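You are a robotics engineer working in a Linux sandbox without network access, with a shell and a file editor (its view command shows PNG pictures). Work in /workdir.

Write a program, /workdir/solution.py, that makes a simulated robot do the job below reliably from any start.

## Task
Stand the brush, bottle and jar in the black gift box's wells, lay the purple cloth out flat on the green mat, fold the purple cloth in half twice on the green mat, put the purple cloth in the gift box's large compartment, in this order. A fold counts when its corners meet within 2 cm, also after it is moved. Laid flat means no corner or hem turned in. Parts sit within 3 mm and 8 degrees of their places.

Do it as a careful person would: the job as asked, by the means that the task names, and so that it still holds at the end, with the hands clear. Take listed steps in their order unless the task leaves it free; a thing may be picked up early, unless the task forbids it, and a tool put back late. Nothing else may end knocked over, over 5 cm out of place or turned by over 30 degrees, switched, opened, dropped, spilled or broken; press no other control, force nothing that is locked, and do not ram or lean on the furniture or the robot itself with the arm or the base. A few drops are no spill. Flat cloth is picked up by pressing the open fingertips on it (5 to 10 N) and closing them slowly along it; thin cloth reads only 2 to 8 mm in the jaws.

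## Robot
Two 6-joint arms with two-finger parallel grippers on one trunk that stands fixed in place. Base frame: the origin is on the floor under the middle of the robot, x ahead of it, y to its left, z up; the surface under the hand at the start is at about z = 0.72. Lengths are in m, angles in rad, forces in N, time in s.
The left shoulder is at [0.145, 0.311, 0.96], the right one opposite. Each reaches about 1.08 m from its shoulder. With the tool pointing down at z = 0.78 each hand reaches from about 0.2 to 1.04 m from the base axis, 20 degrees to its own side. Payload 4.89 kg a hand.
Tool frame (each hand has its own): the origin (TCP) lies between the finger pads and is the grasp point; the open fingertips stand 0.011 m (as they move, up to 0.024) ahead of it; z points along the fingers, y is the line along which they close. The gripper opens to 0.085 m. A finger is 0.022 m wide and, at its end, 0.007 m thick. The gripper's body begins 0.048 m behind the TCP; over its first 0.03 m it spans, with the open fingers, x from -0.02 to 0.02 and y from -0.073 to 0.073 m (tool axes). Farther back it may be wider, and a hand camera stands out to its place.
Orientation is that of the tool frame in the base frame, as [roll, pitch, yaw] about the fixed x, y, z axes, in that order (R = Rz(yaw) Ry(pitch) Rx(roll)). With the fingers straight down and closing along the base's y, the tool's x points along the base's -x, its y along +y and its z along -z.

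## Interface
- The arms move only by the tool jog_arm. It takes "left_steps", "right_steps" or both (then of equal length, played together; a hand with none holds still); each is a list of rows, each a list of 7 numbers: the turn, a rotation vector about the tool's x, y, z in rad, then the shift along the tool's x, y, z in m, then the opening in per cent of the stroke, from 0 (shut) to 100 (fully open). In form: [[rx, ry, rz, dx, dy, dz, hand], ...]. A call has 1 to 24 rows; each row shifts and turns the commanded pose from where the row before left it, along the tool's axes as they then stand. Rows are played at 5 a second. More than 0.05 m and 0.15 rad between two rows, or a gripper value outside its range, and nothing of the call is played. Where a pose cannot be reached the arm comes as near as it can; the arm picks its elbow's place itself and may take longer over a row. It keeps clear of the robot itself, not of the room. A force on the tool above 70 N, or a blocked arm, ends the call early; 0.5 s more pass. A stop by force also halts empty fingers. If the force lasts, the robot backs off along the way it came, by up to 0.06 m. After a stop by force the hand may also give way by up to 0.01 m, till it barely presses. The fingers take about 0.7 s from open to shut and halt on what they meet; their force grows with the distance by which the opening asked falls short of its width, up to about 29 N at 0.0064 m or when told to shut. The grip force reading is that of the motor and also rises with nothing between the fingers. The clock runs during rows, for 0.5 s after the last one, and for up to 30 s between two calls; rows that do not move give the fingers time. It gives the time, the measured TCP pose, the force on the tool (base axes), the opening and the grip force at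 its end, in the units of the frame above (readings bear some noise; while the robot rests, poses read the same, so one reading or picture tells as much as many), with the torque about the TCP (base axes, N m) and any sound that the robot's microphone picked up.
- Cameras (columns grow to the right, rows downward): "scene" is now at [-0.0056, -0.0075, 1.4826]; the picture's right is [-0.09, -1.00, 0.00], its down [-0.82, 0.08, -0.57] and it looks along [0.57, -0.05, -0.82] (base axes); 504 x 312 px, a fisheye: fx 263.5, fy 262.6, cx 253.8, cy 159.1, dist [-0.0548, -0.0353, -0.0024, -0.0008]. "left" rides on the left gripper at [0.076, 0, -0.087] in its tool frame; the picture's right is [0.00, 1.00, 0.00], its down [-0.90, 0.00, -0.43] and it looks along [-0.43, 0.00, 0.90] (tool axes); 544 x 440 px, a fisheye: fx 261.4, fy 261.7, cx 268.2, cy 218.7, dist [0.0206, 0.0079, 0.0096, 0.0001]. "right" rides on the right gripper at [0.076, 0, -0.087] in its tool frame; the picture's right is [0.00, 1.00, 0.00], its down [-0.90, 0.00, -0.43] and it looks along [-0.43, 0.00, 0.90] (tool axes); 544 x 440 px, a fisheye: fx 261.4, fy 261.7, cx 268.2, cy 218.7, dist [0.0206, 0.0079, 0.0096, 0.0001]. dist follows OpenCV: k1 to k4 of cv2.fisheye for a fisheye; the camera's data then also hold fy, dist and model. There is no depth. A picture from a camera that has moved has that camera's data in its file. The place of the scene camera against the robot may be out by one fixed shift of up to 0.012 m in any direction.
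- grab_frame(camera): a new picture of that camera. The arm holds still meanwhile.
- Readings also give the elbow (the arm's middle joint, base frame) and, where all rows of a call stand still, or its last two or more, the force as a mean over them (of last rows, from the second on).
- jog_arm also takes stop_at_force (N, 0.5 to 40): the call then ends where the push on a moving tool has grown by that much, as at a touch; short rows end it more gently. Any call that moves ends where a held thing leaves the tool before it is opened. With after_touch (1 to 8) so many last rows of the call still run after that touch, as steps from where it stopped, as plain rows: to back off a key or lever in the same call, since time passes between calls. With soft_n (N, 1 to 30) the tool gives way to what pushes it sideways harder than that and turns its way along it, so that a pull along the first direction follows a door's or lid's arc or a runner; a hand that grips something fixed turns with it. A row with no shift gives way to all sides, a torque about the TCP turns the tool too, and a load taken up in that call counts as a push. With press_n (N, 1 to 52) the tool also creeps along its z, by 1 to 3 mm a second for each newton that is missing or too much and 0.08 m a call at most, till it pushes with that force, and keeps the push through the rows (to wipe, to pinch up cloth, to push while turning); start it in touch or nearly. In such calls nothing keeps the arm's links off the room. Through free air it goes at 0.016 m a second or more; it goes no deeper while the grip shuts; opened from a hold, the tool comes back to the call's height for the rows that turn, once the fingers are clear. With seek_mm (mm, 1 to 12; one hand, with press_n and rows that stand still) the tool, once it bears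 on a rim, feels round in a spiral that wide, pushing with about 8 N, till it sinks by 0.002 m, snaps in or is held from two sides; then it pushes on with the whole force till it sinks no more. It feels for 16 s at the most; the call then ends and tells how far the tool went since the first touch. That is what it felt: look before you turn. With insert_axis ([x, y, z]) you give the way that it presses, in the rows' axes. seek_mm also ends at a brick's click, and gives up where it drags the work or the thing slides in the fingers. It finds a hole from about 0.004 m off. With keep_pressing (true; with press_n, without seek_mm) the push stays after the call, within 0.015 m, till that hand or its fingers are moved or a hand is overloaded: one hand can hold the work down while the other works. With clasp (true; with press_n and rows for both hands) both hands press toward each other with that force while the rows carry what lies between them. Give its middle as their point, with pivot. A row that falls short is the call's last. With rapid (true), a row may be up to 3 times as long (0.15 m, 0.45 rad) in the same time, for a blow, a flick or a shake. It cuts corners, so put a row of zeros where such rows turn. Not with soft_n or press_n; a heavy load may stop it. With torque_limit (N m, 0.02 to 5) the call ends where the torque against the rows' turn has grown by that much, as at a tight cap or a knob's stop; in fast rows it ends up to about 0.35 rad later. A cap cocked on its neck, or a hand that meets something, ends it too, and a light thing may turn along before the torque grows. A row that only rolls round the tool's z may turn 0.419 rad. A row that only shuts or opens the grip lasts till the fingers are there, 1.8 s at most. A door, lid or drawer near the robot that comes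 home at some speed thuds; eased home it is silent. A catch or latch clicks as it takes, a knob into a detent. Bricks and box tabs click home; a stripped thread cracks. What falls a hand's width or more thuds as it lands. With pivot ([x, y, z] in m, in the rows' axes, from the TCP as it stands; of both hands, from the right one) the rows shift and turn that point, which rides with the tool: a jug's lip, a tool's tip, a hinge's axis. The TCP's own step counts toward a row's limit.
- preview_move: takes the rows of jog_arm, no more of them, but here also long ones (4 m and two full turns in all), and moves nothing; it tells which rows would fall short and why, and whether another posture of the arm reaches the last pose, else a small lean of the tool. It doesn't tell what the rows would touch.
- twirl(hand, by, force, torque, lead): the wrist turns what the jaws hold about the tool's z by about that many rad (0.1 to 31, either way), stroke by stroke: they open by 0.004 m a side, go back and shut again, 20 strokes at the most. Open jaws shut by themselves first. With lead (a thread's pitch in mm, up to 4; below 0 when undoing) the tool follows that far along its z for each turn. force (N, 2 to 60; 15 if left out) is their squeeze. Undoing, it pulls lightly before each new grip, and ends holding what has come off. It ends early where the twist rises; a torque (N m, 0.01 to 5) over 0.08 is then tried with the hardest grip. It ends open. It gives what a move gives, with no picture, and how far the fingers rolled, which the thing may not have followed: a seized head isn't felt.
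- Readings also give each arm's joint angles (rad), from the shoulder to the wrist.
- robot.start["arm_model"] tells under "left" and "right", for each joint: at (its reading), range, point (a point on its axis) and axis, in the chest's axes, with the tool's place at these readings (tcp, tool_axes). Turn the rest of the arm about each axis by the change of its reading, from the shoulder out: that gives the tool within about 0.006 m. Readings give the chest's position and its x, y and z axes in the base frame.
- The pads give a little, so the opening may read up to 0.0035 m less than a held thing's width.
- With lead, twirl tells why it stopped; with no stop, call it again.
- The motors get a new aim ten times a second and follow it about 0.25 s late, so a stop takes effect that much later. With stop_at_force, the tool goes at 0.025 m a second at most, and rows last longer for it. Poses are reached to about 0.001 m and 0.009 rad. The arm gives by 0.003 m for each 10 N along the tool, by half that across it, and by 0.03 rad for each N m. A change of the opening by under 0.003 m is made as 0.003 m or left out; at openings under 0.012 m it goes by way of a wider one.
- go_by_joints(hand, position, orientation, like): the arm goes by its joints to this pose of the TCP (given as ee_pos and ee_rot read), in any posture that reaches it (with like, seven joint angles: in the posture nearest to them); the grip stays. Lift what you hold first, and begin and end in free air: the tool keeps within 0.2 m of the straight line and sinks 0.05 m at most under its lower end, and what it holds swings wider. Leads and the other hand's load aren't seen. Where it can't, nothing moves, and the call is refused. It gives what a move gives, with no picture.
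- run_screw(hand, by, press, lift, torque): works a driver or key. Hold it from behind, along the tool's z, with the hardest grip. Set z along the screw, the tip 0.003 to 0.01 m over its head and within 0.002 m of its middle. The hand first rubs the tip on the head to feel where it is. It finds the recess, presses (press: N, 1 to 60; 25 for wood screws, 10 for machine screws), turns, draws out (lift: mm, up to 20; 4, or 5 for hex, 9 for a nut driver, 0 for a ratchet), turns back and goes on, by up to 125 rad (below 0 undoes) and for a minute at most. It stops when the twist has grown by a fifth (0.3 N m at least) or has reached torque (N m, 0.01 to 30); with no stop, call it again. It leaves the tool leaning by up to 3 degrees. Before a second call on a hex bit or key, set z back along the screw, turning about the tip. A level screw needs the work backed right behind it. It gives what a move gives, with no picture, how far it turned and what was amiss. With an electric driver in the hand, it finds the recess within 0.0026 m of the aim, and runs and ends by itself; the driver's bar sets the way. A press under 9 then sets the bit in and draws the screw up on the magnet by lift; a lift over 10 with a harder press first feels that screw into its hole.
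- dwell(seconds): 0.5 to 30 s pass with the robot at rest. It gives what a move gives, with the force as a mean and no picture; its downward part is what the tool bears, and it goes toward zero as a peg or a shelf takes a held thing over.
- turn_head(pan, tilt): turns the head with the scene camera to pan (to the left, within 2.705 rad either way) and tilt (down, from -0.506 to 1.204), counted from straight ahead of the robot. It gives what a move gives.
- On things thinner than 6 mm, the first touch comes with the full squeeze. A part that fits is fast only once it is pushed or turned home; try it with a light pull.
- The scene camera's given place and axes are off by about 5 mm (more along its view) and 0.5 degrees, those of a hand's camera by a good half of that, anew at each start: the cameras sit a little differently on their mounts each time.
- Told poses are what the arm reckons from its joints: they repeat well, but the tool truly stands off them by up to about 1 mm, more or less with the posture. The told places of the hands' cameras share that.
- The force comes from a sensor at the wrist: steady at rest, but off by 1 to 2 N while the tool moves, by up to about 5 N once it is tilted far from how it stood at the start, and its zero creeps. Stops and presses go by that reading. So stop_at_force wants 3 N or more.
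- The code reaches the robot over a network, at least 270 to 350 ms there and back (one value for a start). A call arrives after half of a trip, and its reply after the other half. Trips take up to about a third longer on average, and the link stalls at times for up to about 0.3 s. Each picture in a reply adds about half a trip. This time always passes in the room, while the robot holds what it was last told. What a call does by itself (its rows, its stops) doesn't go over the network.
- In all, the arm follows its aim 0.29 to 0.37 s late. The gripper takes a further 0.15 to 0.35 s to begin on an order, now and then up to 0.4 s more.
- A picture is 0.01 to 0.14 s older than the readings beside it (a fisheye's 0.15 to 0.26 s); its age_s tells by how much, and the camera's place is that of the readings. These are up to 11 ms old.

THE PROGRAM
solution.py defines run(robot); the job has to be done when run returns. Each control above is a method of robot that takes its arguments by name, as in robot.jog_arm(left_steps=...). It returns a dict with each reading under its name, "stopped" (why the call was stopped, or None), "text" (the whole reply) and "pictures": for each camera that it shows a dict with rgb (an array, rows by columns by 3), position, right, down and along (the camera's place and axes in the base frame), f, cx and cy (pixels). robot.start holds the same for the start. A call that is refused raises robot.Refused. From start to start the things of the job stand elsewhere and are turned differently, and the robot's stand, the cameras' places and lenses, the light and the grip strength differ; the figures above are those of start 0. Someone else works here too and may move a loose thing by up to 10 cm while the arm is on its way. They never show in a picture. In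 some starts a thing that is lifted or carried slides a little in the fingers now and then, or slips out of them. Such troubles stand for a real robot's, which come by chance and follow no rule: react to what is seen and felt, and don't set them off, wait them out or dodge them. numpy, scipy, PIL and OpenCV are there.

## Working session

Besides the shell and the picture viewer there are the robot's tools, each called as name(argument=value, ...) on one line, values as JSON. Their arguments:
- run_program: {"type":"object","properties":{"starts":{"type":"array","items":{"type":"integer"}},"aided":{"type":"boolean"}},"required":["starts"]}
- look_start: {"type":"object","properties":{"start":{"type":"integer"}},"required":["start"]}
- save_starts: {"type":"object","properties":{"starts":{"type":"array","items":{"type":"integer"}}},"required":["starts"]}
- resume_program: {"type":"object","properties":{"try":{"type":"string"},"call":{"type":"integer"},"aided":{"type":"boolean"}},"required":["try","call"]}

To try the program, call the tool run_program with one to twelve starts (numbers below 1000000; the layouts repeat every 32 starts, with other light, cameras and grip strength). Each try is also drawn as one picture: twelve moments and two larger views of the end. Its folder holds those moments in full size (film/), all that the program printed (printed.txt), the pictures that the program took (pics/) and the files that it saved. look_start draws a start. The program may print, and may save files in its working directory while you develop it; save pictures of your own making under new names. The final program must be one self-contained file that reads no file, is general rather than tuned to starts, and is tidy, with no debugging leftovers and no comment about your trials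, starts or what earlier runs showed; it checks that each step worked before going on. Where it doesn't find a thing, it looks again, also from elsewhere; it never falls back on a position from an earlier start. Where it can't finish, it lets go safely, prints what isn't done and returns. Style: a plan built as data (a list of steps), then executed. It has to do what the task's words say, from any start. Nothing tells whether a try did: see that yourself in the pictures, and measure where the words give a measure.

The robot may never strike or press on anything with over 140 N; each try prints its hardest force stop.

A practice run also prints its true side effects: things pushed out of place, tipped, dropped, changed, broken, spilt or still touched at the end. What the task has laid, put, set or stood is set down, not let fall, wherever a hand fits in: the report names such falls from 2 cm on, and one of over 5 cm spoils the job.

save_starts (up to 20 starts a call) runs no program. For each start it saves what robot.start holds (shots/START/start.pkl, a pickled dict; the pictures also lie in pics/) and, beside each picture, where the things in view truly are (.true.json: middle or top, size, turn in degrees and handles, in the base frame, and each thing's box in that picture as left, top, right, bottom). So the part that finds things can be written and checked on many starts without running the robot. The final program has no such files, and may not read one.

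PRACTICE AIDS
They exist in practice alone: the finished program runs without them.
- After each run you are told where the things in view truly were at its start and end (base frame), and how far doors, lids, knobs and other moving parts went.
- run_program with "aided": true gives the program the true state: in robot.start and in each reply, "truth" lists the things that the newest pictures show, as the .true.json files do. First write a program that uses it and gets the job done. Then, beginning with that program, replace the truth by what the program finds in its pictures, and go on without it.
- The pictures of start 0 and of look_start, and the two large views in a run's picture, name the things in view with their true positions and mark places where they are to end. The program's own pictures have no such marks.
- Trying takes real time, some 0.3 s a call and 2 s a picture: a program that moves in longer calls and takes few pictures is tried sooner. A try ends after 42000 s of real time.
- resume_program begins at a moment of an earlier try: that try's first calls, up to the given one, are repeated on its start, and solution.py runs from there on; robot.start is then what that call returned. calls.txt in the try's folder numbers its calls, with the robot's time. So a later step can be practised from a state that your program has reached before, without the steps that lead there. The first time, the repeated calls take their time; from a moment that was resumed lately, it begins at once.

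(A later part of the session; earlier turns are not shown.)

```bash
cd /workdir; cat dev/cloth.py dev/fold.py
```

```text
# ---------------------------------------------------------------- laying the cloth out flat

class Spreader:
    """Works the cloth from a heap to lying flat on the mat.

    The corner that trails when the cloth is drawn over the table comes to lie free; taken with the next
    corner along its hem, it lets the cloth hang open.
    """

    CORNER_REACH = 0.198         # how far from the middle a corner is seen that lies flat

    def __init__(self, hands):
        self.hands, self.room, self.arms = hands, hands.room, hands.arms
        self.drawn = None        # the way the cloth was last drawn over the table

    def mat_spot(self):
        """Where on the mat the cloth's middle is to lie: clear of the box, and handy for both arms."""
        room, lane = self.room, np.array([np.sign(self.room.middle) * 0.07, 0.0])

        def cost(offset):
            centre = room.spot(*offset)
            lean = max(length(self.hands.lean_for(hand, centre + 0.125 * (room.out + side * room.left), 0.006))
                       for hand, side in zip(HANDS, (1, -1)))
            margins = np.append(MAT / 2 - np.abs(offset) - SIDE / 2, room.free_round(offset + lane, np.abs(lane) + SIDE / 2) - 0.015)
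            return 1.5 * lean ** 2 + 12 * np.maximum(0.03 - margins, 0).sum() + length(centre - room.HANDY * room.out)
        return room.spot(*min(itertools.product(np.linspace(-0.055, 0.055, 9), np.linspace(-0.06, 0.06, 13)), key=cost))

    def work_spot(self):
        """The middle of a free stretch of table, handy for both arms."""
        room = self.room

        def cost(offset):
            centre = room.spot(*offset)
            nearest = centre[0] - 0.165 * abs(room.out[0]) - 0.15 * abs(room.left[0])
            strain = max(self.arms.stretch(hand, pose(centre + 0.15 * room.out, TABLE + 0.03)) for hand in HANDS)
            cramp = max(self.arms.cramp(hand, pose(centre - 0.16 * room.out, TABLE + 0.03)) for hand in HANDS)
            return 2.5 * max(cramp + 0.03, 0) + 30 * max(0.035 - room.free_round(offset, (0.19, 0.22)), 0) + 15 * max(0.33 - nearest, 0) \
                + 3 * max(strain + 0.02, 0) + length(centre - (0.5, 0.0))
        outs = np.sign(room.middle) * np.linspace(0.0, 0.36, 25)
        return room.spot(*min(itertools.product(outs, np.linspace(-0.2, 0.2, 21)), key=cost))

    def turn_abreast(self, left, right):
        """The turn that brings hands at these two places side by side."""
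        return wrap(bearing(self.room.left) - bearing(left[:2] - right[:2]))

    def beside(self, xy, span, turn=0.0):
        return {hand: xy + side * span / 2 * heading(bearing(self.room.left) + turn) for hand, side in zip(HANDS, (1, -1))}

    def abreast(self, xy, span, height, turns):
        """Both hands side by side over xy."""
        return self.hands.legs(self.beside(xy, span), turns, self.room.out, [(0.0, height)])[0]

    def stretch(self, xy, height):
        """Lift the cloth with both hands and draw it just taut; returns the hands' distance and how they are turned."""
        arms, hands = self.arms, self.hands
        left, right = map(hands.fingertips, HANDS)
        turn, span, legs = self.turn_abreast(left, right), max(length(left - right) - 0.005, 0.11), []
        for share in np.linspace(0, 1, 2 + int(abs(turn) / 0.6)):
            turns = {hand: np.append(arms.pose(hand)[3] + share * turn, arms.pose(hand)[4:] * (1 - share ** 2)) for hand in HANDS}
            ends = self.beside((left + right)[:2] / 2, span, (share - 1) * turn)
            legs += hands.legs(ends, turns, self.room.out, [(0.0, 0.1 + 0.05 * share)])
        hands.carry(legs + [self.abreast(xy, span, height, turns)])
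        free = OTHER[self.room.box_hand]
        hands.carry([{free: self.abreast(xy, min(span + 0.3, 0.86 - span), height, turns)[free]}], step=0.006, stop_at_force=3.5)
        taut = length(hands.fingertips("left") - hands.fingertips("right"))
        DBG.log("     span", round(span, 3), round(taut, 3)); DBG.held("taut", arms, HANDS, self.room.out)  # dbg
        return taut, turns

    def set_down(self, finish, span, turns, lead, run):
        """Draw the stretched cloth out up to `finish`, and smooth out the corners that were held."""
        hands, ends = self.hands, self.beside(finish, span)
        inwards = {hand: -unit(lead + side * self.room.left) for hand, side in zip(HANDS, (1, -1))}
        back = {hand: ends[hand] + V["back"] * inwards[hand] for hand in HANDS}
        hands.draw_out(hands.legs(ends, turns, lead, trailing(0.25, run) + [(0.025, 0.045), (0.0, 0.032)])
                       + hands.legs(back, turns, lead, [(0.0, 0.01)], 0.06))
        hands.unpinch(inwards, 0.06, V["pin"])
        self.drawn = lead

    def spread(self, lead):
        """Stretch the cloth between both hands, shake it and draw it out on the free table."""
        hands, middle = self.hands, self.work_spot()
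        hands.seen_at = middle + 0.03 * lead
        span, turns = self.stretch(middle, 0.38)
        hands.carry([self.abreast(middle, span - 0.01, 0.38, turns)])
        hands.shake(HANDS)
        self.set_down(middle + 0.15 * lead, span - 0.008, turns, lead, 0.05)

    def lay_on_mat(self, lead):
        """Stretch the cloth by the corners of a hem and draw it out on the mat, that hem ahead."""
        self.hands.seen_at = self.mat_spot()
        finish = self.hands.seen_at + lead * (SIDE / 2 - 0.04)
        span, turns = self.stretch(finish - lead * 0.33, 0.33)
        self.set_down(finish, span - 0.006, turns, lead, 0.12)

    def iron(self, outline):
        """Stroke outward the corner that is drawn in most, and with it the next if that needs it too."""
        hands = self.hands
        strokes = [pinch_at(outline.middle + unit(outline.corners[i] - outline.middle) * 0.205,
                            unit(outline.middle - outline.corners[i]), -0.004, 0.07)
                   for i in np.argsort(outline.reaches)[:2] if outline.reaches[i] < self.CORNER_REACH + 0.002]
        for count in (2, 1):
            share = hands.easiest(strokes[:count])
            cost, poses = hands.best_poses(share)
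            if poses and (cost < 1.5 or count == 1):
                hands.approach({hand: shifted(q, share[hand].inward * 0.029, 0.006) for hand, q in poses.items()}, dict.fromkeys(poses, 0.012))
                hands.unpinch({hand: stroke.inward for hand, stroke in share.items()}, 0.07, 0.5)
                return

    def trail(self, hand):
        """Let the cloth hang from one hand and draw it out on the free table, away from the box."""
        room, arms, hands, middle = self.room, self.arms, self.hands, self.work_spot()
        middle += room.to_box * max(0.0, -0.12 - (middle - room.mat) @ room.to_box)
        yaw, hands.seen_at = arms.pose(hand)[3], middle - 0.05 * room.to_box

        def at(ahead, height):
            return {hand: hands.reaching(hand, middle - room.to_box * ahead, height, yaw)}
        room.bring({}, staying=[hand])
        hands.carry([{hand: arms.raised(hand, TABLE + 0.4)}, at(-0.05, 0.47)])
        hands.shake([hand])
        last = [at(0.13, 0.09), at(0.16, 0.016)] if hand == room.box_hand else [at(0.19, 0.04), at(0.26, 0.016)]
        hands.carry([at(-0.19, 0.39), at(-0.06, 0.28)] + last)

    def take_any(self, hands, pinches):
        """Make the first of the pinches that one of these hands can get at."""
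        shares = [{hand: pinch} for hand in hands for pinch in pinches]
        self.hands.pinch(next((share for share in shares if self.hands.best_poses(share)[1]), shares[0]))

    def edge_pinch(self, outline, tip, toward):
        """A pinch along the very edge beside a tip, which takes only the outermost of several layers."""
        edge, way = outline.beside(tip.place, toward, 0.035)
        return Pinch(edge + leftward(way) * np.sign(leftward(way) @ (outline.centre - edge)) * V["edge"], way, 0.046, 0.0, 0.2)

    def take_up(self, outline, by_edge):
        """Take a heap with one hand, at a tip or by the edge beside one."""
        room = self.room
        tips = sorted(outline.tips(), key=lambda tip: 0.05 * abs(tip.angle - 1.4) - length(tip.place - outline.centre)
                      + room.dice.uniform(0, 0.03) * by_edge)
        DBG.state("heap", room, outline, marks=[tips[0].place])  # dbg
        self.take_any([OTHER[room.box_hand], room.box_hand],
                      [self.edge_pinch(outline, tip, outline.centre + room.dice.normal(size=2)) if by_edge
                       else pinch_at(tip.place, tip.inward, 0.007, 0.048) for tip in tips])

    def open_out(self, hand):
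        """Trail the cloth from the hand that holds it, take its far end with the other, and spread it."""
        hands = self.hands
        self.trail(hand)
        if hand == self.room.box_hand:
            return
        grip = hands.fingertips(hand)[:2]
        outline = hands.watch(OTHER[hand], grip + 0.3 * self.room.to_box, 0.28)
        if outline is None:
            raise Trouble("the purple cloth does not trail from the hand")
        tips = sorted(outline.tips(2.6), key=lambda tip: -length(tip.place - grip))
        shoulders = [tip for tip in tips if length(tip.place - tips[0].place) > 0.04
                     and length(tip.place - grip) > 0.72 * length(tips[0].place - grip)]
        DBG.state("kite", self.room, outline, marks=[(shoulders + tips)[0].place])  # dbg
        self.take_any([OTHER[hand]], [pinch_at(tip.place, tip.inward, 0.007, 0.048) for tip in shoulders + tips])
        self.spread(self.room.out)

    def best_hem(self, outline, idle):
        """The pinches at the ends of the likeliest hem, their turn, the way to lead and the doubt; or None.

        The longer no headway has been made, the more the choice is left to chance.
        """
        room, best = self.room, (3.0, None)
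        for doubt, ends in sorted(outline.hems(), key=lambda each: each[0])[:5]:
            behind = [0.0 if self.drawn is None else (outline.centre - end.place) @ self.drawn for end in ends]
            cost = doubt + 1.0 - (8 * max(behind) if self.drawn is not None and outline.share < 0.93 else 4 * outline.share - 2)
            cost += room.dice.uniform(-0.3, 0.3) * idle
            pinches = [self.edge_pinch(outline, end, other.place) if outline.share < 0.56 and idle and back == max(behind) > 0.05
                       else pinch_at(end.place, end.inward, *V["corner"]) for end, other, back in zip(ends, ends[::-1], behind)]
            for lead, (left, right) in ((room.out, pinches[::-1]), (-room.out, pinches)):
                turn, held = self.turn_abreast(left.place, right.place), dict(left=left, right=right)
                if abs(turn) < 1.9 and cost < best[0]:
                    total = cost + 0.3 * (self.hands.best_poses(held, turn)[0] + abs(turn) + (not self.ends_on_mat(lead)))
                    if total < best[0]:
                        best = (total, (held, turn, lead, doubt))
        DBG.log("     best hem", round(best[0], 2), "idle", idle, best[1] and (round(best[1][1], 2), best[1][2], round(best[1][3], 2)))  # dbg
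        return best[1]

    def ends_on_mat(self, lead):
        """Whether there is table enough before the mat to draw the cloth onto it that way."""
        return self.room.middle * (lead @ self.room.out) < 0

    def put_down(self):
        """Lower whatever the hands still hold of the cloth to the table, and let go."""
        arms, hands = self.arms, self.hands
        for _ in range(3):
            with contextlib.suppress(Trouble):
                high = [hand for hand in hands.holding() if arms.place(hand)[2] > TABLE + 0.07]
                if high:
                    arms.move({hand: [hands.reaching(hand, hands.fingertips(hand)[:2], 0.03, arms.pose(hand)[3])] for hand in high})
                shut = [hand for hand in HANDS if arms.grip[hand] == 0]
                if shut:
                    hands.let_go(shut)
                return

    def lay_flat(self):
        """Returns the outline of the cloth as it lies flat on the mat."""
        arms, hands = self.arms, self.hands
        self.drawn, widest, idle, takes, ironed = None, 0.0, 0, 0, 0
        for _ in range(36):
            if DBG.now() > V["cap"]: raise SystemExit  # dbg
            try:
                if len(hands.holding()) == 1 and arms.place(hands.holding()[0])[2] > TABLE + 0.12:
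                    arms.set_grips({OTHER[hands.holding()[0]]: STROKE})
                    self.open_out(hands.holding()[0])
                self.put_down()
                outline = hands.find()
                if outline.share > 0.93 and self.room.on_mat(outline.points):
                    DBG.state("rough", self.room, outline, 0.18)  # dbg
                    if outline.reaches.min() > self.CORNER_REACH - 0.001 * ironed:
                        return outline
                    if ironed < 4 and outline.reaches.min() > 0.168:
                        ironed += 1
                        self.iron(outline)
                        continue
                idle = 0 if outline.share > min(widest + 0.04, 0.93) else idle + 1
                widest, ironed = max(widest, outline.share), 0
                hem = self.best_hem(outline, idle) if idle < 3 + 2 * (outline.share > 0.75) and outline.share > 0.3 else None
                if hem is None:
                    self.take_up(outline, by_edge=takes % 2 == 1 or DBG.packet and takes == 0)
                    widest, takes = 0.0, takes + 1
                    self.open_out(hands.holding()[0])
                    continue
                pinches, turn, lead, doubt = hem
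                DBG.state("hem", self.room, outline, marks=[each.place for each in pinches.values()])  # dbg
                hands.pinch(pinches, turn=turn)
                self.drawn = None
                (self.lay_on_mat if doubt < 1.0 and outline.share > 0.55 and self.ends_on_mat(lead) else self.spread)(lead)
            except Trouble as trouble:
                DBG.log("TROUBLE", trouble)  # dbg
                continue
        raise Trouble("the purple cloth does not come flat")

# ---------------------------------------------------------------- folding and stowing the cloth

class Folder:
    """Folds the flat cloth twice and puts it in the box.

    Lifted by the line of the fold, the cloth hangs doubled, and is laid down so.
    """

    def __init__(self, hands):
        self.hands, self.room, self.arms = hands, hands.room, hands.arms
        self.leads = [self.room.to_box, -np.sign(self.room.middle) * self.room.out]

    def place_for(self, out):
        """Where on the mat the middle of the folded cloth is to lie, so far out."""
        room = self.room

        def cost(along):
            return abs(room.spot(out, along) @ room.to_box) + 20 * max(0.055 - room.free_round((0.0, along), (0.21, SIDE / 4)), 0)
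        return room.spot(out, min(np.linspace(-0.115, 0.125, 25), key=cost))

    def fold(self, outline, lead, middle):
        """Halve the cloth across `lead`, and lay it round `middle` with the fold ahead."""
        arms, hands = self.arms, self.hands
        inset, opening, run = V["fold"]
        first, second = outline.halving(leftward(lead))
        line = unit(second - first)
        lead = -leftward(line)
        pinches = hands.easiest([Pinch(place, lead, opening) for place in (first + inset * line, second - inset * line)])
        hands.pinch(pinches, outline, again=False)
        DBG.rel("pinched", arms, HANDS, lead, True)  # dbg
        hang = SIDE / 2 - opening / 2
        shift = middle + lead * (hang - SIDE / 4) - outline.middle
        ends = {hand: hands.fingertips(hand)[:2] + shift + V["taut"] * unit(pinches[hand].place - outline.middle) for hand in HANDS}
        hands.carry([{hand: shifted(arms.pose(hand), z=hang + 0.015) for hand in HANDS}], step=0.025)
        DBG.rel("hanging", arms, HANDS, lead)  # dbg
        turns = {hand: arms.pose(hand)[3:] for hand in HANDS}
        hands.draw_out(hands.legs(ends, turns, lead, trailing(hang, run) + [(0.025, 0.026), (0.0, 0.012)], 0.04))
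        DBG.rel("carried", arms, HANDS, lead, True)  # dbg
        hands.let_go(HANDS, 0.04, 0.02 * lead)
        hands.seen_at = middle

    def fold_once(self, outline):
        room, hands = self.room, self.hands
        self.fold(outline, self.leads[0], self.place_for(np.clip(room.middle, -0.045, 0.045)))
        outline = hands.find(0.26, turns=(-1.2, 1.2))
        DBG.state("fold1", room, outline, 0.18); DBG.first = DBG.folded(1, self.leads[0])  # dbg
        return outline

    def fold_again(self, outline):
        room, hands = self.room, self.hands
        self.fold(outline, self.leads[1], self.place_for(np.clip(room.middle, -0.11, 0.11)))
        outline = hands.find(0.2, turns=(-1.2, 1.2), z=TABLE + 0.005)
        DBG.state("fold2", room, outline, 0.13); DBG.folded(2, self.leads[1]); DBG.closeup("fold2", hands, outline.middle - 0.05 * sum(self.leads), 0.07)  # dbg
        return outline

    def stow(self, outline):
        room, arms, hands = self.room, self.arms, self.hands
        hand = min(HANDS, key=lambda hand: max(arms.stretch(hand, pose(xy, TABLE + 0.05)) for xy in (room.box.place, outline.middle)))
        room.find_box(hand)
        side, margin, opening, aside, shift = V["stow"]
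        edge = outline.halving({"open": -self.leads[1], "spine": self.leads[1], "hems": -self.leads[0]}[side])[1]
        way = unit(edge - outline.middle)
        aside *= -np.sign(leftward(way) @ sum(self.leads))
        hands.pinch({hand: pinch_at(edge + aside * leftward(way), -way, margin, opening, 0.0)}, outline, again=False)
        DBG.log("stow pinch", V["stow"]); DBG.rel("pinched3", arms, [hand], way, True)  # dbg
        hang, here, start = SIDE / 2 - margin - opening, hands.fingertips(hand)[:2], arms.pose(hand)
        home, obstacles, options = room.box(COMPARTMENT), room.obstacles(), []
        floor = home[2] - TABLE
        for quarter in (0, 1, 3):
            lead = heading(bearing(room.box.axes[:, 0]) + quarter * np.pi / 2)
            finish = home[:2] + lead * (hang - SIDE / 4 - 0.004) + aside * leftward(lead)
            yaw = arms.unwound(hand, pose(finish, TABLE, start[3] + bearing(lead) - bearing(way)))[3]
            q = hands.reaching(hand, finish + lead * opening / 2, floor, yaw, opening=opening)
            options.append((2 * length(q[4:]) + 0.2 * abs(yaw - start[3]) + 2 * max(arms.twist(hand, q) - 2.5, 0)
                            + 100 * max(0.012 - clearance(q, opening, obstacles), 0), lead, finish, yaw))
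        _, lead, finish, yaw = min(options, key=lambda each: each[0])
        rim = (finish - home[:2]) @ lead + 0.095
        path = [(rim + 0.045, hang + 0.12), (rim + 0.045, hang + 0.02), (rim, hang - 0.005), (rim - 0.045, 0.8 * hang),
                (0.025, 0.042), (-0.008, 0.028), (0.0, 0.014)]
        legs = hands.legs({hand: finish}, {hand: np.array([yaw, 0.0, 0.0])}, lead, [(back, floor + height) for back, height in path])
        lifted = hands.legs({hand: here - way * hang / 2}, {hand: start[3:]}, way, [(0.0, hang), (0.0, hang + 0.13)])
        hands.carry(lifted + legs[:1], step=0.025, rest=2)
        DBG.rel("hanging3", arms, [hand], lead, True); DBG.box(*box_closely([DBG.last], room.box, room.filled))  # dbg
        hands.draw_out(legs[1:])
        DBG.rel("carried3", arms, [hand], lead, True)  # dbg
        hands.seen_at = home[:2]
        hands.unpinch({hand: -lead}, opening + 0.004, shift, 3)
        outline = hands.find(0.22, turns=(-1.2, 1.2), z=home[2] + 0.005)
        DBG.log("off lead/left", ((outline.middle - home[:2]) @ np.c_[lead, leftward(lead)] * 1000).round()); DBG.state("stowed", room, outline, 0.13); DBG.folded(2, lead); DBG.closeup("stowed", hands, home[:2], 0.12)  # dbg
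```

```bash
cd /workdir; sed -n 74,135p dev/pinch.py; cat dev/parts.py
```

```text
        leans = least + np.arange(0, 1.2, 0.02)[:, None] * unit(xy - self.arms.shoulder[hand][:2])
        return next((lean for lean in leans if self.arms.stretch(hand, self.tips_at(xy, height, 0.0, lean, opening)) <= 0), leans[-1])

    def reaching(self, hand, xy, height, yaw, lean=(0.0, 0.0), opening=0.0):
        """The same, leaning as the arm needs it, and higher where the gripper would meet something."""
        obstacles = self.room.obstacles()
        for extra in np.arange(0, 0.1, 0.004):
            q = self.tips_at(xy, height + extra, yaw, self.lean_for(hand, xy, height + extra, opening, lean), opening)
            if clearance(q, opening, obstacles) > -0.003:
                break
        return q

    def pinch_poses(self, hand, pinch, turn, least):
        """The ways to set both fingertips down for a pinch that is to be turned later, each with its cost."""
        arms, obstacles, xy = self.arms, self.room.obstacles(), pinch.place
        swings = [swing for swing in (0.0, -0.2, 0.2, -0.4, 0.4, -0.7, 0.7) if abs(swing) <= pinch.swing]
        for swing, side in itertools.product(swings, (-1, 1)):
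            yaw = arms.unwound(hand, pose(xy, TABLE, bearing(pinch.inward) + swing + side * np.pi / 2))[3]
            way = heading(yaw) * np.sign(heading(yaw) @ (xy - arms.shoulder[hand][:2]))
            way *= -1 if arms.cramp(hand, pose(xy, TABLE + 0.02)) > 0 else 1
            for lean in way * (way @ least + np.arange(0, 0.9, 0.04)[:, None]):
                q = self.tips_at(xy, self.room.floor(xy), yaw, lean, pinch.opening)
                if arms.stretch(hand, shifted(q, z=0.015)) <= -0.004 and arms.cramp(hand, q) <= 0:
                    free = clearance(q, pinch.opening, obstacles)
                    twist = max(arms.twist(hand, q), arms.twist(hand, shifted(q, yaw=turn)))
                    if free > 0.004 and twist < arms.ROLL - 0.1:
                        yield 2 * abs(swing) + length(lean) + 0.15 * twist + 50 * max(0.01 - free, 0), q
                    break

    def gap_after(self, pinches, poses):
        """The room between the arms once these pinches are made, and lifted a little."""
        arms, holders = self.arms, {hand: self.arms.pose(hand) for hand in self.holding()}
        if len({**holders, **poses}) < 2:
            return np.inf
        return min(arms.apart({**holders, **{hand: arms.within_reach(hand, shifted(q, pinches[hand].shift * pinches[hand].inward, z))
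                                             for hand, q in poses.items()}}) for z in (0.0, 0.12))

    def best_poses(self, pinches, turn=0.0):
        """How awkward the pinches are at the least, and the poses for them; None if they cannot be made.

        Hands that come close lean their wrists apart.
        """
        middle, best = np.mean([pinch.place for pinch in pinches.values()], 0), (np.inf, None)
        for lean in (0.0, 0.15, 0.3)[:2 * len(pinches) - 1]:
            choices = itertools.product(*(self.pinch_poses(hand, pinch, turn, lean * unit(middle - pinch.place)) for hand, pinch in pinches.items()))
            for cost, poses in sorted(((sum(costs), dict(zip(pinches, poses))) for costs, poses in (zip(*each) for each in choices)),
                                      key=lambda each: each[0])[:40]:
                if cost < best[0]:
                    gap = self.gap_after(pinches, poses)
                    cost += 20 * max(0.03 - gap, 0)
                    if gap > -0.005 and cost < best[0]:
                        best = (cost, poses)
            if best[0] < 0.9 and self.gap_after(pinches, best[1]) > 0.03:
                break
        return best

    def easiest(self, pinches):
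        """The pinches shared out among the hands in the least awkward way."""
        shares = [dict(zip(hands, pinches)) for hands in (HANDS, HANDS[::-1])]
        return min(shares, key=lambda share: self.best_poses(share)[0])

    def still_there(self, hand, outline, xy):

# ---------------------------------------------------------------- standing the parts in their wells

# `held` is the hand's frame in the part's own; `pick` and `put` are the hand's poses at either end.
Carry = namedtuple("Carry", "cost hand held pick put opening")


class Fitter:
    """Stands the parts in the box's wells."""

    def __init__(self, room):
        self.room, self.arms = room, room.arms
        self.whims = {}          # extra costs that vary the choice of grip from one attempt to the next
        self.doubted = None      # where a part was thought to be when it last seemed to have been moved
        self.carried = None

    def seat(self, part):
        return self.room.box * Frame(at_height(part.well, WELL_FLOOR), np.eye(3))

    def strain(self, hand, q, opening, obstacles):
        """How awkward it is to come down to q; infinite where that cannot be done."""
        arms = self.arms
        if arms.stretch(hand, q) > -0.002 or arms.cramp(hand, q) > -0.002 or arms.twist(hand, q) > arms.ROLL - 0.15:
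            return np.inf
        free = min(clearance(shifted(q, z=z), opening, obstacles) for z in (0.0, 0.015, 0.035))
        if free < -0.001:
            return np.inf
        return 60 * max(0.008 - free, 0) + 0.04 * arms.twist(hand, q) + 12 * self.room.crowding(hand, q)

    def grasps(self, part, frame, pitch):
        """The ways to grip the part with the fingers pitched so, each as (cost, hand's pose, its frame in the part's)."""
        lying = frame.tilt() > 0.8
        aim = frame(UP * (min(0.028, part.height / 2) if lying else part.hold))
        if lying:
            depth, yaws = 0.005, bearing(frame.axes[:, 2]) + np.array([0, np.pi])
        else:
            depth = (part.hold - part.lowest - 0.011 * np.sin(abs(pitch))) / np.cos(pitch)
            yaws = np.arange(24) * np.pi / 12 if part.round else bearing(frame.axes[:, 1]) + np.array([0, np.pi])
        for yaw in yaws:
            slope = 0.0 if part.round else np.arcsin(-frame.axes[:2, 2] @ heading(yaw))
            upright = frame if part.round else Frame(frame.place, turned(UP * yaw) @ turned([0, -slope, 0]) @ turned(UP * np.pi / 2))
            square = frame_of(pose(aim, aim[2], yaw, heading(yaw) * (pitch + slope)))
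            back = Frame(UP * (depth - fingertip(part.width)), np.eye(3))
            for roll in (0.0,) if part.round else (0.0, -0.12, 0.12, -0.24, 0.24):
                rolled = Frame(aim, turned(at_height(heading(yaw), 0) * roll) @ square.axes)
                yield 3 * abs(roll), pose_of(rolled * back), upright.inverse() * square * back

    def best_carry(self, part, goals, pitches):
        """The least awkward way to take the part to one of the goals (frames), or None."""
        frame, obstacles, best = self.room.parts[part.name], self.room.obstacles(part), None
        for hand, pitch in itertools.product(HANDS, pitches):
            picks = []
            for cost, q, held in self.grasps(part, frame, pitch):
                q = self.arms.unwound(hand, q)
                cost += 1.5 * abs(pitch) + self.whims[hand] @ heading(q[3])
                picks += [(cost + extra + self.strain(hand, q, part.width + play, obstacles), q, held, part.width + play)
                          for extra, play in ((0.0, 0.02), (0.15, 0.008))]
            picks = sorted((each for each in picks if np.isfinite(each[0])), key=lambda each: each[0])
            for (cost, pick, held, opening), goal in itertools.product(picks[:1 if part.round and frame.tilt() < 0.8 else 4], goals):
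                put = self.arms.unwound(hand, pose_of(goal * held))
                total = cost + self.strain(hand, put, part.width + 0.008, obstacles)
                if total < (np.inf if best is None else best.cost):
                    best = Carry(total, hand, held, pick, put, opening)
        return best

    def free_spot(self, part):
        """A place on the mat, clear of the things, that both hands come near."""
        room = self.room
        spots = [room.spot(*offset) for offset in itertools.product(np.linspace(-0.15, 0.15, 7), repeat=2)]
        obstacles = room.obstacles(part)[:, :2]
        return min(spots, key=lambda xy: max(length(xy - self.arms.shoulder[hand][:2]) for hand in HANDS)
                   + 5 * max(0.0, 0.13 - np.linalg.norm(obstacles - xy, axis=1).min()))

    def plan(self, part):
        """The next carry, and whether it ends in the well; else it ends on the mat, upright where it can."""
        frame, spot = self.room.parts[part.name], self.free_spot(part)
        spins = [Frame((0, 0, 0), turned(UP * yaw)) for yaw in np.arange(24) * np.pi / 12]
        standing = [Frame(at_height(spot, TABLE), spin.axes) for spin in spins]
        gentle, near_spot = (0.0, -0.08, 0.08, -0.16, 0.16, -0.25, 0.25, -0.35, 0.35, -0.45), length(frame.place[:2] - spot) < 0.1
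        if frame.tilt() < 0.8:
            carry = self.best_carry(part, [self.seat(part) * spin for spin in spins[::1 if part.round else 12]], gentle)
            home = carry is not None and (carry.cost < 1.6 or near_spot)
            carry = carry if home else self.best_carry(part, standing, gentle)
        else:
            axes = turned(UP * (bearing(-self.room.to_box) - bearing(frame.axes[:, 2]))) @ frame.axes
            lying = Frame(at_height(spot, TABLE + part.width / 2) - axes[:, 2] * part.height / 2, axes)
            home, carry = False, near_spot and self.best_carry(part, standing, (-1.0, -1.1)) or self.best_carry(part, [lying], gentle)
        if carry is None:
            raise Trouble(f"there is no room to grip the {part.name}")
        return carry, home

    def still_there(self, part, hand):
        """Whether one more picture shows the part where it was measured, or it was measured there twice."""
        known = self.room.parts[part.name]
        view = self.arms.look(hand)
        if not view.shows(known(UP * part.height)) or self.doubted is not None and length(self.doubted - known.place) < 0.003:
            return True
        frame, overlap = part_closely(part, [view], known, (1.5,))
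        moved = view.cast(frame(UP * part.hold), TABLE) - view.cast(known(UP * part.hold), TABLE)
        DBG.log("still there", round(overlap, 2), moved * 1000)  # dbg
        self.doubted = None if overlap > 0.4 and length(moved) < 0.004 else known.place
        return self.doubted is None

    def pick(self, part, carry):
        """Grip the part; returns the hand's frame in the part's own."""
        arms, hand = self.arms, carry.hand
        self.room.bring({hand: shifted(carry.pick, z=0.075)}, STROKE)
        if not self.still_there(part, hand):
            raise Trouble(f"the {part.name} has been moved")
        arms.go(hand, shifted(carry.pick, z=0.045), grip=carry.opening, rest=1)
        if arms.go(hand, carry.pick, step=0.006, stop_at_force=4):
            raise Trouble(f"the fingers met something on the way to the {part.name}")
        arms.go(hand, carry.pick, rest=1)
        error = frame_of(carry.pick).inverse() * arms.frame(hand)
        arms.play({hand: [(arms.pose(hand), opening) for opening in (part.width + 0.004, part.width - 0.003, 0.0, 0.0)]})
        DBG.log("gripped", arms.opening(hand), arms.squeeze(hand), error.place * 1000)  # dbg
        self.carried = (part, carry)
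        if not self.holds(part, hand):
            raise Trouble(f"the fingers missed the {part.name}")
        return carry.held * Frame(error.place * (1, 0, 1), error.axes)

    def holds(self, part, hand):
        return part.width - 0.006 < self.arms.opening(hand) < part.width + 0.003 and self.arms.squeeze(hand) > 3

    def carry_over(self, part, carry):
        """Lift the part just over what lies on its way, and bring it above its goal."""
        arms, hand = self.arms, carry.hand
        obstacles = self.room.obstacles(part)
        way = np.linspace(arms.place(hand)[:2], carry.put[:2], 12)
        near = np.linalg.norm(obstacles[:, None, :2] - way, axis=2).min(1) < 0.09
        z = obstacles[near, 2].max(initial=TABLE + 0.01) + 0.016 + length(carry.held.place)
        arms.go(hand, shifted(arms.pose(hand), z=0.015), step=0.008)
        arms.go(hand, arms.raised(hand, z), shifted(carry.put, z=max(z - carry.put[2], 0.02)), step=0.03, rest=2)
        if not self.holds(part, hand):
            raise Slip(f"the {part.name} slipped from the fingers")

    def lower(self, hand, put):
        """Lower the held part to `put`; True unless it comes to bear well above that."""
        arms = self.arms
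        arms.go(hand, shifted(put, z=0.018), step=0.012, rest=1)
        arms.go(hand, shifted(put, z=0.016), rest=1)
        arms.go(hand, shifted(put, z=-0.006), step=0.002, stop_at_force=4)
        DBG.log("lowered", (arms.place(hand) - put[:3]) * 1000, arms.readings[hand + "_force"])  # dbg
        return arms.place(hand)[2] - put[2] < 0.0035

    def let_go(self, part, hand):
        arms, self.carried = self.arms, None
        arms.set_grips({hand: max(part.width, arms.opening(hand)) + 0.008}, 4)
        arms.go(hand, shifted(arms.pose(hand), z=0.05), step=0.015)

    def put_down(self):
        """Set a part that is still held back where it was taken, and open the fingers."""
        if self.carried:
            part, carry = self.carried
            with contextlib.suppress(Trouble):
                if self.holds(part, carry.hand):
                    self.carry_over(part, carry._replace(put=carry.pick))
            with contextlib.suppress(Trouble):
                if self.arms.squeeze(carry.hand) > 3:
                    self.arms.go(carry.hand, shifted(self.arms.pose(carry.hand), z=-0.2), step=0.005, stop_at_force=4)
            self.let_go(part, carry.hand)

    def insert(self, part, carry, held):
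        """Lower the held part into its well and let go; True if it was felt to sink in."""
        room, arms, hand = self.room, self.arms, carry.hand
        spin = self.seat(part).inverse() * frame_of(carry.put) * carry.held.inverse()
        box, share = box_closely([arms.look(hand)], room.box, room.filled)
        DBG.log("box check", share, (box.place - room.box.place) * 1000)  # dbg
        if share < 0.5 or length(box(at_height(part.well, 0)) - room.box(at_height(part.well, 0))) > 0.0025:
            room.find_box(hand)
        put = arms.unwound(hand, pose_of(self.seat(part) * spin * held))
        if length(arms.place(hand)[:2] - put[:2]) > 0.01:
            room.bring({hand: shifted(put, z=0.03)})
        sunk = self.lower(hand, put)
        if not sunk:
            DBG.inhand("stuck", self, part, hand, held)  # dbg
            arms.play({hand: [(arms.pose(hand), 0.0)] * 3}, press_n=8, seek_mm=4, insert_axis=list(-arms.frame(hand).axes[2]))
            DBG.log("seek", (arms.place(hand) - put[:3]) * 1000, arms.readings["text"][:80], arms.readings["text"][-300:])  # dbg
            sunk = arms.place(hand)[2] - put[2] < 0.0035
        left_at = (arms.frame(hand) * held.inverse()).place
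        room.parts[part.name] = Frame(at_height(left_at[:2], self.seat(part).place[2]), (self.seat(part) * spin).axes)
        self.let_go(part, hand)
        return sunk

    def seated(self, part, views):
        """Whether the views show the part upright in its well, as the hand left it there."""
        left = self.room.parts[part.name]
        frame, overlap = part_closely(part, views, left, sunk=INSERT_TOP - WELL_FLOOR)
        off = left.inverse() * frame
        skew = 0.0 if part.round else abs(wrap(bearing(off.axes[:, 0]), np.pi))
        DBG.log("seated?", part.name, round(overlap, 2), off.place * 1000, round(np.degrees(skew), 1)); DBG.seat(part)  # dbg
        return overlap > 0.4 and length(off.place[:2]) < 0.004 and off.place[2] < 0.0035 and skew < 0.1

    def stand(self, part, attempt):
        """Take the part to its well, by way of the mat if it lies on its side or is hard to get at."""
        room = self.room
        self.whims = {hand: room.dice.normal(size=2) * 0.1 * min(attempt, 3) for hand in HANDS}
        room.filled.discard(part.well)
        for _ in range(5):
            if part.name not in room.parts:
                room.find_part(part)
            looker = room.handiest(room.parts[part.name].place[:2])
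            if not room.measure_part(part, looker):
                room.find_part(part)
                continue
            carry, home = self.plan(part)
            DBG.log("carry", part.name, home, round(carry.cost, 2), carry.hand, carry.pick, carry.put, carry.opening)  # dbg
            if home:
                if carry.hand != looker and not room.measure_part(part, carry.hand):
                    continue
                room.find_box(carry.hand)
                carry, home = self.plan(part)
            held = self.pick(part, carry)
            self.carry_over(part, carry)
            if home:
                if self.insert(part, carry, held) and self.seated(
                        part, room.views_of(carry.hand, self.seat(part).place[:2], room.LOW + 0.005, (-1.57, 1.57))):
                    room.filled.add(part.well)
                    return
                raise Trouble(f"the {part.name} does not sit in its well")
            self.lower(carry.hand, carry.put)
            self.let_go(part, carry.hand)
            room.parts[part.name] = frame_of(carry.put) * carry.held.inverse()
        raise Trouble(f"the {part.name} could not be brought to its well")
```

```bash
cd /workdir; cat t/mock.py; cat dev/grid.py dev/off.py; sed -n 1,45p dev/things.py; ls runs | tail -15; ls t
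```

```text
"""dry run of the cloth steps on a kinematic stand-in (no physics)"""
import sys, os, pickle, json, glob
import numpy as np
sys.path.insert(0,'/workdir/t')
os.makedirs('/tmp/mock_start4',exist_ok=True); os.chdir('/tmp/mock_start4')
src=open('/workdir/solution.py').read(); exec(compile(src,'solution.py','exec'),globals())
def truth_of(s):
    T={}
    for f in glob.glob(f'/workdir/shots/{s}/pics/*.true.json'):
        j=json.load(open(f))
        for t in (j if isinstance(j,list) else j['things']): T[t['name']]=t
    return T
class Mock:
    class Refused(Exception): pass
    def __init__(s,n):
        s.start=pickle.load(open(f'/workdir/shots/{n}/start.pkl','rb')); s.r={k:v for k,v in s.start.items() if k!='pictures'}; s.worst=(9,); s.lean=0; s.short=0
    def reply(s,**k): return dict(s.r,text='',**k)
    def frame(s,h): return Frame(s.r[h+'_ee_pos'],Rotation.from_euler('xyz',s.r[h+'_ee_rot']).as_matrix())
    def jog_arm(s,**k):
        stopped=None; hands=[h for h in HANDS if h+'_steps' in k]
        for i in range(len(k[hands[0]+'_steps'])):
            for h in hands:
                row=np.array(k[h+'_steps'][i]); m=3 if k.get('rapid') else 1
                if length(row[:3])>0.15*m and not (length(row[:2])<1e-6 and abs(row[2])<0.419) or length(row[3:6])>0.05*m or not -1e-9<=row[6]<=100+1e-9: raise s.Refused(str(row))
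                old=s.frame(h); f=old*Frame(row[3:6],turned(row[:3])); op=row[6]*0.00085
                if 'stop_at_force' in k and (f(UP*fingertip(op))[2]<TABLE+0.001 or f.place[2]>0.95 and i>2): stopped='touch'
                s.r[h+'_ee_pos']=f.place; s.r[h+'_ee_rot']=Rotation.from_matrix(f.axes).as_euler('xyz')
                s.r[h+'_opening']=max(op,0.007); s.r[h+'_grasp_force']=20*(op==0)
                dy=wrap(pose_of(f)[3]-pose_of(old)[3]-s.arms.posture(h,pose_of(f))[0]+s.arms.posture(h,pose_of(old))[0])
                j=list(s.r[h+'_joint angles']); j[6]+=dy*(1 if h=='left' else -1); s.r[h+'_joint angles']=j
                s.lean=max(s.lean,length(pose_of(f)[4:])); s.short=max(s.short,s.arms.stretch(h,pose_of(f)))
            a=s.arms.apart({h:pose_of(s.frame(h)) for h in HANDS}); s.worst=min(s.worst,(round(a,3),traceback.extract_stack()[-5].name,traceback.extract_stack()[-6].name))
            if a<0 and os.environ.get('W'): print(round(a,3),traceback.extract_stack()[-5].name,traceback.extract_stack()[-6].name,[pose_of(s.frame(h)).round(2).tolist() for h in HANDS])
            s.r['t']+=0.2
            if stopped: break
        s.r['t']+=1
        return s.reply(stopped=stopped)
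    def grab_frame(s,camera): return s.reply(pictures=s.start['pictures'],stopped=None)
    def turn_head(s,**k): return s.reply(stopped=None)
def poly(c,pts,room): 
    P=np.array([c+room.out*a+room.left*b for a,b in pts]); return Outline(np.vstack([np.linspace(a,b,40,endpoint=False) for a,b in zip(P,np.roll(P,-1,0))]),False)
def setup(n):
    T=truth_of(n); r=Mock(n); room=Workplace(r); r.arms=room.arms; b=T['black gift box']; DBG.arms=room.arms; DBG.truth=T
    room.box=Frame(np.array(b['centre'])-UP*0.015,turned(UP*np.radians(b['yaw']))); room.mat=np.array(T['green mat']['top'][:2])
    room.to_box=max([heading(np.radians(T['green mat']['yaw'])+k*np.pi/2) for k in range(4)],key=lambda w:w@(room.box.place[:2]-room.mat))
    room.out=max(leftward(room.to_box),-leftward(room.to_box),key=lambda w:w[0]); room.left=leftward(room.out)
    room.box_hand='left' if room.to_box@room.left>0 else 'right'; room.middle=0.55-room.mat@room.out
    return T,r,room
if __name__=='__main__':
  for n in map(int,sys.argv[1:]):
    T,r,room=setup(n); H=Pincher(room); S=Spreader(H); F=Folder(H); V['cap']=1e9; t0=time.time()
    for p in PARTS: room.parts[p.name]=Fitter(room).seat(p)
    h=SIDE/2; sq=[(h,h),(-h,h),(-h,-h),(h,-h)]; sg=1 if room.box_hand=='left' else -1
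    script=[lambda xy:poly(np.array(T['purple cloth']['centre'][:2]),[(0.1,0),(0,0.06),(-0.07,0),(0,-0.08)],room)]*2+[
      lambda xy:poly(xy,[(0,-0.3*sg),(0.06,-0.05*sg),(0,0.03*sg),(-0.06,-0.05*sg)],room),
      lambda xy:poly(xy,[(-0.06,0),(0.14,-0.19),(0.14,0.19)],room),
      lambda xy:poly(xy,[(h,0.1),(-h,0.1),(-h,-0.1),(h,-0.1)],room),
      lambda xy:poly(xy,[(0.1,h),(-0.13,h),(-0.13,-h),(0.1,-h)],room),
      ]
    def cloth_outline(views,near,*a,**k):
        names=[f.name for f in traceback.extract_stack()]; xy=np.array(near[:2])
        if 'stow' in names or k.get('z',0)>TABLE+0.004: return poly(xy,np.array(sq)/2,room)
        if 'fold_once' in names or 'fold_again' in names: return poly(xy,np.array(sq)*(1,0.5),room)
        return script.pop(0)(xy) if script else poly(xy,sq,room)
    marks=[]; DBG.log=lambda *a: a[0]=='TROUBLE' and print('   ',n,a[1],[f.name for f in traceback.extract_tb(a[1].__traceback__)])
    def mark(t): marks.append('%s %.3f %.2f'%(t,r.worst[0],r.lean)); r.worst=(9,); r.lean=0
    st=Pincher.still_there; Pincher.still_there=lambda s,*a: st(s,*a) or True; room.find_box=lambda h:None
    try:
        V.update(variant(n)); V["cap"]=1e9; o=S.lay_flat(); mark('flat'); o.reaches[:]=(0.19,0.19,0.2,0.2); S.iron(o); o=H.find(); o.reaches[:]=(0.2,0.2,0.19,0.19); S.iron(o); o=H.find(); o.reaches[:]=(0.19,0.2,0.19,0.2); S.iron(o); o=H.find(); mark('iron'); o=F.fold_once(o); mark('f1'); o=F.fold_again(o); mark('f2'); F.stow(o); mark('stow'); res='ok'
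    except Trouble as t: res=str(t)+str([f.name for f in traceback.extract_tb(t.__traceback__)])
    except IndexError: res='script ran out'
    Pincher.still_there=st
    print(n,res,len(script),'t',round(r.r['t']),' | '.join(marks),'short',round(r.short,3),'work',S.work_spot().round(2),'mat',room.mat.round(2),S.mat_spot().round(2),round(time.time()-t0))
"""grid.py RUNPREFIX CELL [pattern] : one row per start of the debug pictures"""
import sys,glob,re,os
from PIL import Image, ImageDraw
pre,cell=sys.argv[1],int(sys.argv[2]); pat=sys.argv[3] if len(sys.argv)>3 else ''
only=sys.argv[4].split(',') if len(sys.argv)>4 else None
runs=sorted(glob.glob(f'/workdir/runs/{pre}_*'),key=lambda r:int(re.findall(r'start(\d+)',r)[0]))
if only: runs=[r for r in runs if re.findall(r'start(\d+)',r)[0] in only]
rows=[[(re.findall(r'start(\d+)',r)[0],f) for f in sorted(glob.glob(r+'/d/*.png')) if re.search(pat,os.path.basename(f))] for r in runs]
maxc=2000//cell
if max(map(len,rows))>maxc or max(map(len,rows))*2<=maxc or os.environ.get('FLOW'):
    flat=[x for r in rows for x in r]; rows=[flat[i:i+maxc] for i in range(0,len(flat),maxc)]
W=Image.new('RGB',(cell*max(map(len,rows)),cell*len(rows)))
for i,r in enumerate(rows):
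    for j,(s,f) in enumerate(r):
        im=Image.open(f).convert('RGB'); im.thumbnail((cell,cell),Image.LANCZOS) if max(im.size)>=cell else None
        if max(im.size)<cell: k=cell/max(im.size); im=im.resize((int(im.width*k),int(im.height*k)),Image.LANCZOS)
        ImageDraw.Draw(im).text((2,2),s+':'+os.path.basename(f)[:-4],fill=(255,255,0))
        W.paste(im,(j*cell,i*cell))
W.save('/workdir/v/a.png'); print(W.size)
"""offline helpers"""
import sys, json, pickle, glob, os
sys.path.insert(0, '/workdir/dev')
import numpy as np, cv2
from PIL import Image
NS = {}
class _N:
    def __getattr__(s, k): return lambda *a, **k: None
def load(*parts):
    NS['DBG'] = _N()
    for p in parts:
        exec(compile(open(f'/workdir/dev/{p}.py').read(), p + '.py', 'exec'), NS)
    return NS
def file_view(path):
    j = json.load(open(path + '.json'))
    j = j.get('camera', j)
    j['rgb'] = np.array(Image.open(path + '.png').convert('RGB'))
    v = NS['View'](j); v.opening = None if 'scene' in path else 100
    return v
def pkl_view(path):
    d = pickle.load(open(path, 'rb'))
    v = NS['View'].__new__(NS['View']); v.__dict__.update(d['view']); v.truth = d['truth']; v.readings = d['readings']
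    return v
def show(ims, cols, name='/workdir/v/a.png', labels=None):
    h = max(i.shape[0] for i in ims); w = max(i.shape[1] for i in ims)
    rows = (len(ims) + cols - 1) // cols
    W = np.zeros((rows * h, cols * w, 3), np.uint8)
    for k, i in enumerate(ims):
        if i.ndim == 2: i = np.dstack([i] * 3)
        i = np.ascontiguousarray(i.astype(np.uint8))
        if labels: cv2.putText(i, str(labels[k]), (2, 11), cv2.FONT_HERSHEY_PLAIN, 0.9, (255, 255, 0), 1)
        W[(k // cols) * h:(k // cols) * h + i.shape[0], (k % cols) * w:(k % cols) * w + i.shape[1]] = i
    cv2.imwrite(name, W[..., ::-1]); print(W.shape)

# ---------------------------------------------------------------- seeing the mat

MAT = np.array([0.42, 0.44])     # its depth, and its width toward the gift box


def greenness(view):
    red, blue, _ = view.tints()
    return np.minimum(-red - 0.2, -blue - 0.06)


def mat_corners(views):
    """The mat's corners as the views show them together, or None."""
    chart = Chart((0.6, 0.0), 0.9, 0.004)
    green = np.any([view.shows(chart.points) & (view.sample(greenness(view), chart.points) > 0) for view in views], 0)
    for outline, area in chart.patches(ndimage.binary_opening(ndimage.binary_closing(green), iterations=3))[:1]:
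        corners = rectangle_round(outline)
        sides = np.linalg.norm(corners - np.roll(corners, 1, 0), axis=1)
        if area > 0.11 and 0.37 < sides.min() and sides.max() < 0.5:
            return corners
    return None


def mount_error(views, centre):
    """How a hand's camera sits off its told place: what makes the mat's lines fall together in its views."""
    points = Chart(centre, 0.2, 0.002).points
    on_mat = np.array([view.shows(points) & ndimage.binary_erosion(
        ndimage.binary_closing(view.sample(greenness(view), points) > 0, iterations=2), iterations=5) for view in views])
    used = on_mat & (on_mat.sum(0) > 1)
    error = np.zeros(6)
    for blur in (0.005, 0.002, 0.001):
        lines = []
        for view in views:
            light, width = view.tints()[2], blur * view.focal[0] / (view.place[2] - TABLE)
            ridges = cv2.morphologyEx(light, cv2.MORPH_TOPHAT, np.ones((5, 5), np.uint8))
            lines.append(cv2.GaussianBlur(ridges, (0, 0), width))

        def misfit(x):
            layers = np.array([view.remounted(x).sample(image, points) for view, image in zip(views, lines)])
            layers /= (layers * used).sum((1, 2), keepdims=True) / (used.sum((1, 2), keepdims=True) + 1e-9) + 1e-9
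            spread = (layers - (layers * used).sum(0) / np.maximum(used.sum(0), 1))[used]
            return np.concatenate([spread, x[:3] / 0.002, x[3:] / 0.004])
        error = refine(misfit, error, np.repeat([0.15 * blur, 0.5 * blur], 3), 6)
    return error

016_start9
017_start0
017_start4
018_start0
018_start10
018_start16
018_start19
018_start20
018_start23
018_start25
018_start3
018_start31
018_start4
018_start6
018_start9
a1.py
box3.py
c1.py
c2.py
c3.py
c4.py
c5.py
col.py
corn.py
cu.py
err.pkl
flat.py
inl.py
j.py
lay.py
lay2.py
m2.py
mock.py
outl.pkl
p1.py
prof.py
reach.py
seat.py
seat2.py
shear.py
short.py
sides.py
top.py
v1.py
v2.py
v3.py
v4.py
v5.py
wells.py
z.py
zoom.py
```

```bash
cd /workdir; for s in 3 9 20 31 19; do echo "== $s"; grep -E "fold'|pinched |hanging |carried |FOLDED|fold1|fold2 v" runs/018_start$s/log.txt | sed -E "s/.*('fold': \([^)]*\)).*/\1/" | cut -c1-175 | head -24; done
```

```text
== 3
'fold': (0.016, 0.044, 0.03)
 769.1      pinched v 84 [0.0028, 0.0024] [[131, -153, -8], [128, 143, -7], [-133, 149, -11], [-129, -146, -4]]
 771.8      hanging v 85 [0.0028, 0.0024] [[9, -149, -132], [1, 143, -133], [-5, 149, -134], [-2, -142, -132]]
 777.8      carried v 86 [0.0028, 0.0024] [[-126, -153, -9], [-129, 145, -9], [-134, 150, -8], [-132, -144, -1]]
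 795.2 fold1 v 88 open 0.51 top 16 sides [298   7 294  13] [[106, 13, 1], [-192, 20, 1], [-197, 15, 2], [97, 7, 8]]
 795.2 FOLDED1 [(13, [6, -9, -7]), (7, [5, -5, -1])]
 820.9      pinched v 91 [0.0044, 0.0024] [[143, -60, -14], [-127, -74, -14], [-129, -78, -13], [129, -68, -7]]
 823.6      hanging v 92 [0.0044, 0.0024] [[9, -58, -150], [-21, -75, -121], [-27, -82, -122], [12, -70, -127]]
 830.0      carried v 93 [0.0044, 0.0024] [[-141, -59, -11], [-128, -75, -11], [-131, -78, -10], [-112, -75, -11]]
 846.2 fold2 v 95 open 0.28 top 26 sides [20  9 14 32] [[-203, 39, 2], [-192, 22, 1], [-187, 14, 2], [-176, 22, 1]]
 846.2 FOLDED2 32 [[-13, 15, 2], [-2, -2, 1], [2, -10, 2], [13, -2, 1]]
 857.3      closeup fold2 v 97
 928.1 FOLDED2 214 [[-27, 49, 1], [-55, -24, 42], [142, -46, 13], [-61, 20, 1]]
'fold': (0.016, 0.05, 0.06)
== 9
'fold': (0.016, 0.044, 0.03)
 825.4      pinched v 88 [0.0024, 0.0024] [[-129, 149, -12], [-130, -143, -12], [131, -147, -12], [132, 147, -6]]
 828.2      hanging v 89 [0.0024, 0.0024] [[-17, 148, -133], [-7, -144, -134], [3, -146, -134], [13, 145, -134]]
 834.2      carried v 90 [0.0024, 0.0024] [[-133, 149, -9], [-132, -145, -4], [-125, -147, -3], [-129, 149, -10]]
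 850.2 fold1 v 92 open 0.51 top 14 sides [293   7 296   4] [[188, -76, 2], [-104, -59, 7], [-106, -52, 8], [189, -72, 1]]
 850.2 FOLDED1 [(4, [-4, -1, 1]), (7, [-7, 2, -1])]
 874.0      pinched v 95 [0.0048, 0.0055] [[-126, -75, -13], [128, -67, -9], [131, -65, -8], [-132, -68, -14]]
 876.7      hanging v 96 [0.0048, 0.0055] [[-22, -70, -130], [19, -70, -126], [19, -67, -133], [-11, -67, -135]]
 883.4      carried v 97 [0.0048, 0.0055] [[-133, -74, -4], [-113, -77, -6], [-129, -71, -11], [-132, -69, -7]]
 900.8 fold2 v 99 open 0.26 top 19 sides [19 17  6  6] [[188, -64, 9], [169, -66, 6], [185, -61, 1], [189, -59, 5]]
 900.8 FOLDED2 21 [[-5, -1, 9], [14, -3, 6], [-2, 1, 1], [-6, 3, 5]]
 912.0      closeup fold2 v 101
 974.9 FOLDED2 150 [[39, 18, 19], [-95, -47, 37], [18, 19, 21], [38, 10, 14]]
'fold': (0.016, 0.05, 0.06)
== 20
'fold': (0.02, 0.05, 0.09)
 999.2      pinched v 114 [0.0025, 0.0025] [[118, -158, -9], [128, 138, -10], [-130, 144, -4], [-125, -146, -11]]
1001.8      hanging v 115 [0.0025, 0.0025] [[-18, -154, -118], [-7, 138, -130], [-21, 147, -130], [-20, -139, -131]]
1008.0      carried v 116 [0.0025, 0.0025] [[-114, -157, -9], [-130, 139, -6], [-130, 150, 1], [-130, -142, -8]]
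1025.0 fold1 v 118 open 0.5 top 20 sides [296  13 290  23] [[113, -69, 1], [-182, -91, 4], [-192, -91, 13], [98, -87, 1]]
1025.0 FOLDED1 [(23, [18, -15, 0]), (13, [0, -10, -9])]
1050.7      pinched v 121 [0.0037, 0.0112] [[132, -48, -15], [-123, -68, -12], [-132, -68, -4], [116, -66, -14]]
1053.3      hanging v 122 [0.0037, 0.0112] [[10, -42, -148], [-6, -33, -148], [-27, -57, -126], [11, -75, -118]]
1060.2      carried v 123 [0.0037, 0.0112] [[-147, -37, -11], [-148, -33, -9], [-135, -65, -3], [-106, -76, -7]]
1077.2 fold2 v 125 open 0.29 top 33 sides [ 5 36 32 57] [[-209, -44, 1], [-210, -40, 3], [-198, -73, 9], [-168, -83, 2]]
1077.2 FOLDED2 61 [[-13, 16, 1], [-14, 20, 3], [-1, -13, 9], [28, -23, 2]]
1088.0      closeup fold2 v 127
1155.9 FOLDED2 246 [[-37, 54, 1], [7, -60, 44], [137, -8, 17], [-108, 13, 4]]
== 31
'fold': (0.02, 0.05, 0.09)
 719.8      pinched v 74 [0.0024, 0.0024] [[116, 152, -13], [-142, 136, -13], [-115, -155, -13], [130, -143, -8]]
 722.6      hanging v 75 [0.0024, 0.0024] [[10, 150, -120], [-29, 127, -146], [-8, -160, -113], [-5, -143, -131]]
 729.8      carried v 76 [0.0024, 0.0024] [[-112, 149, -4], [-150, 128, -9], [-112, -164, -9], [-114, -127, -9]]
 745.9 fold1 v 78 open 0.52 top 27 sides [ 44 294  38 275] [[195, -178, 6], [174, -216, 1], [-118, -182, 1], [-80, -183, 1]]
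 745.9 FOLDED1 [(44, [38, 21, 5]), (38, [-1, 38, 0])]
 766.5      pinched v 81 [0.0037, 0.0092] [[-146, -29, -10], [-116, -78, -15], [131, -65, -15], [98, -57, -15]]
 769.3      hanging v 82 [0.0037, 0.0092] [[-12, -28, -148], [0, -73, -114], [4, -82, -128], [-5, -57, -110]]
 777.2      carried v 83 [0.0031, 0.0092] [[-146, -30, -6], [-117, -79, -6], [-115, -82, -7], [-100, -52, -4]]
 795.9 fold2 v 85 open 0.29 top 33 sides [57  5 34 51] [[202, -151, 5], [170, -198, 5], [168, -202, 3], [156, -171, 8]]
 795.9 FOLDED2 61 [[-28, 29, 5], [4, -17, 5], [6, -22, 3], [18, 10, 8]]
 807.1      closeup fold2 v 87
 877.4 FOLDED2 60 [[16, -32, 20], [-3, 11, 22], [-4, 24, 13], [-9, -3, 26]]
'fold': (0.016, 0.044, 0.03)
== 19
'fold': (0.016, 0.044, 0.03)
```

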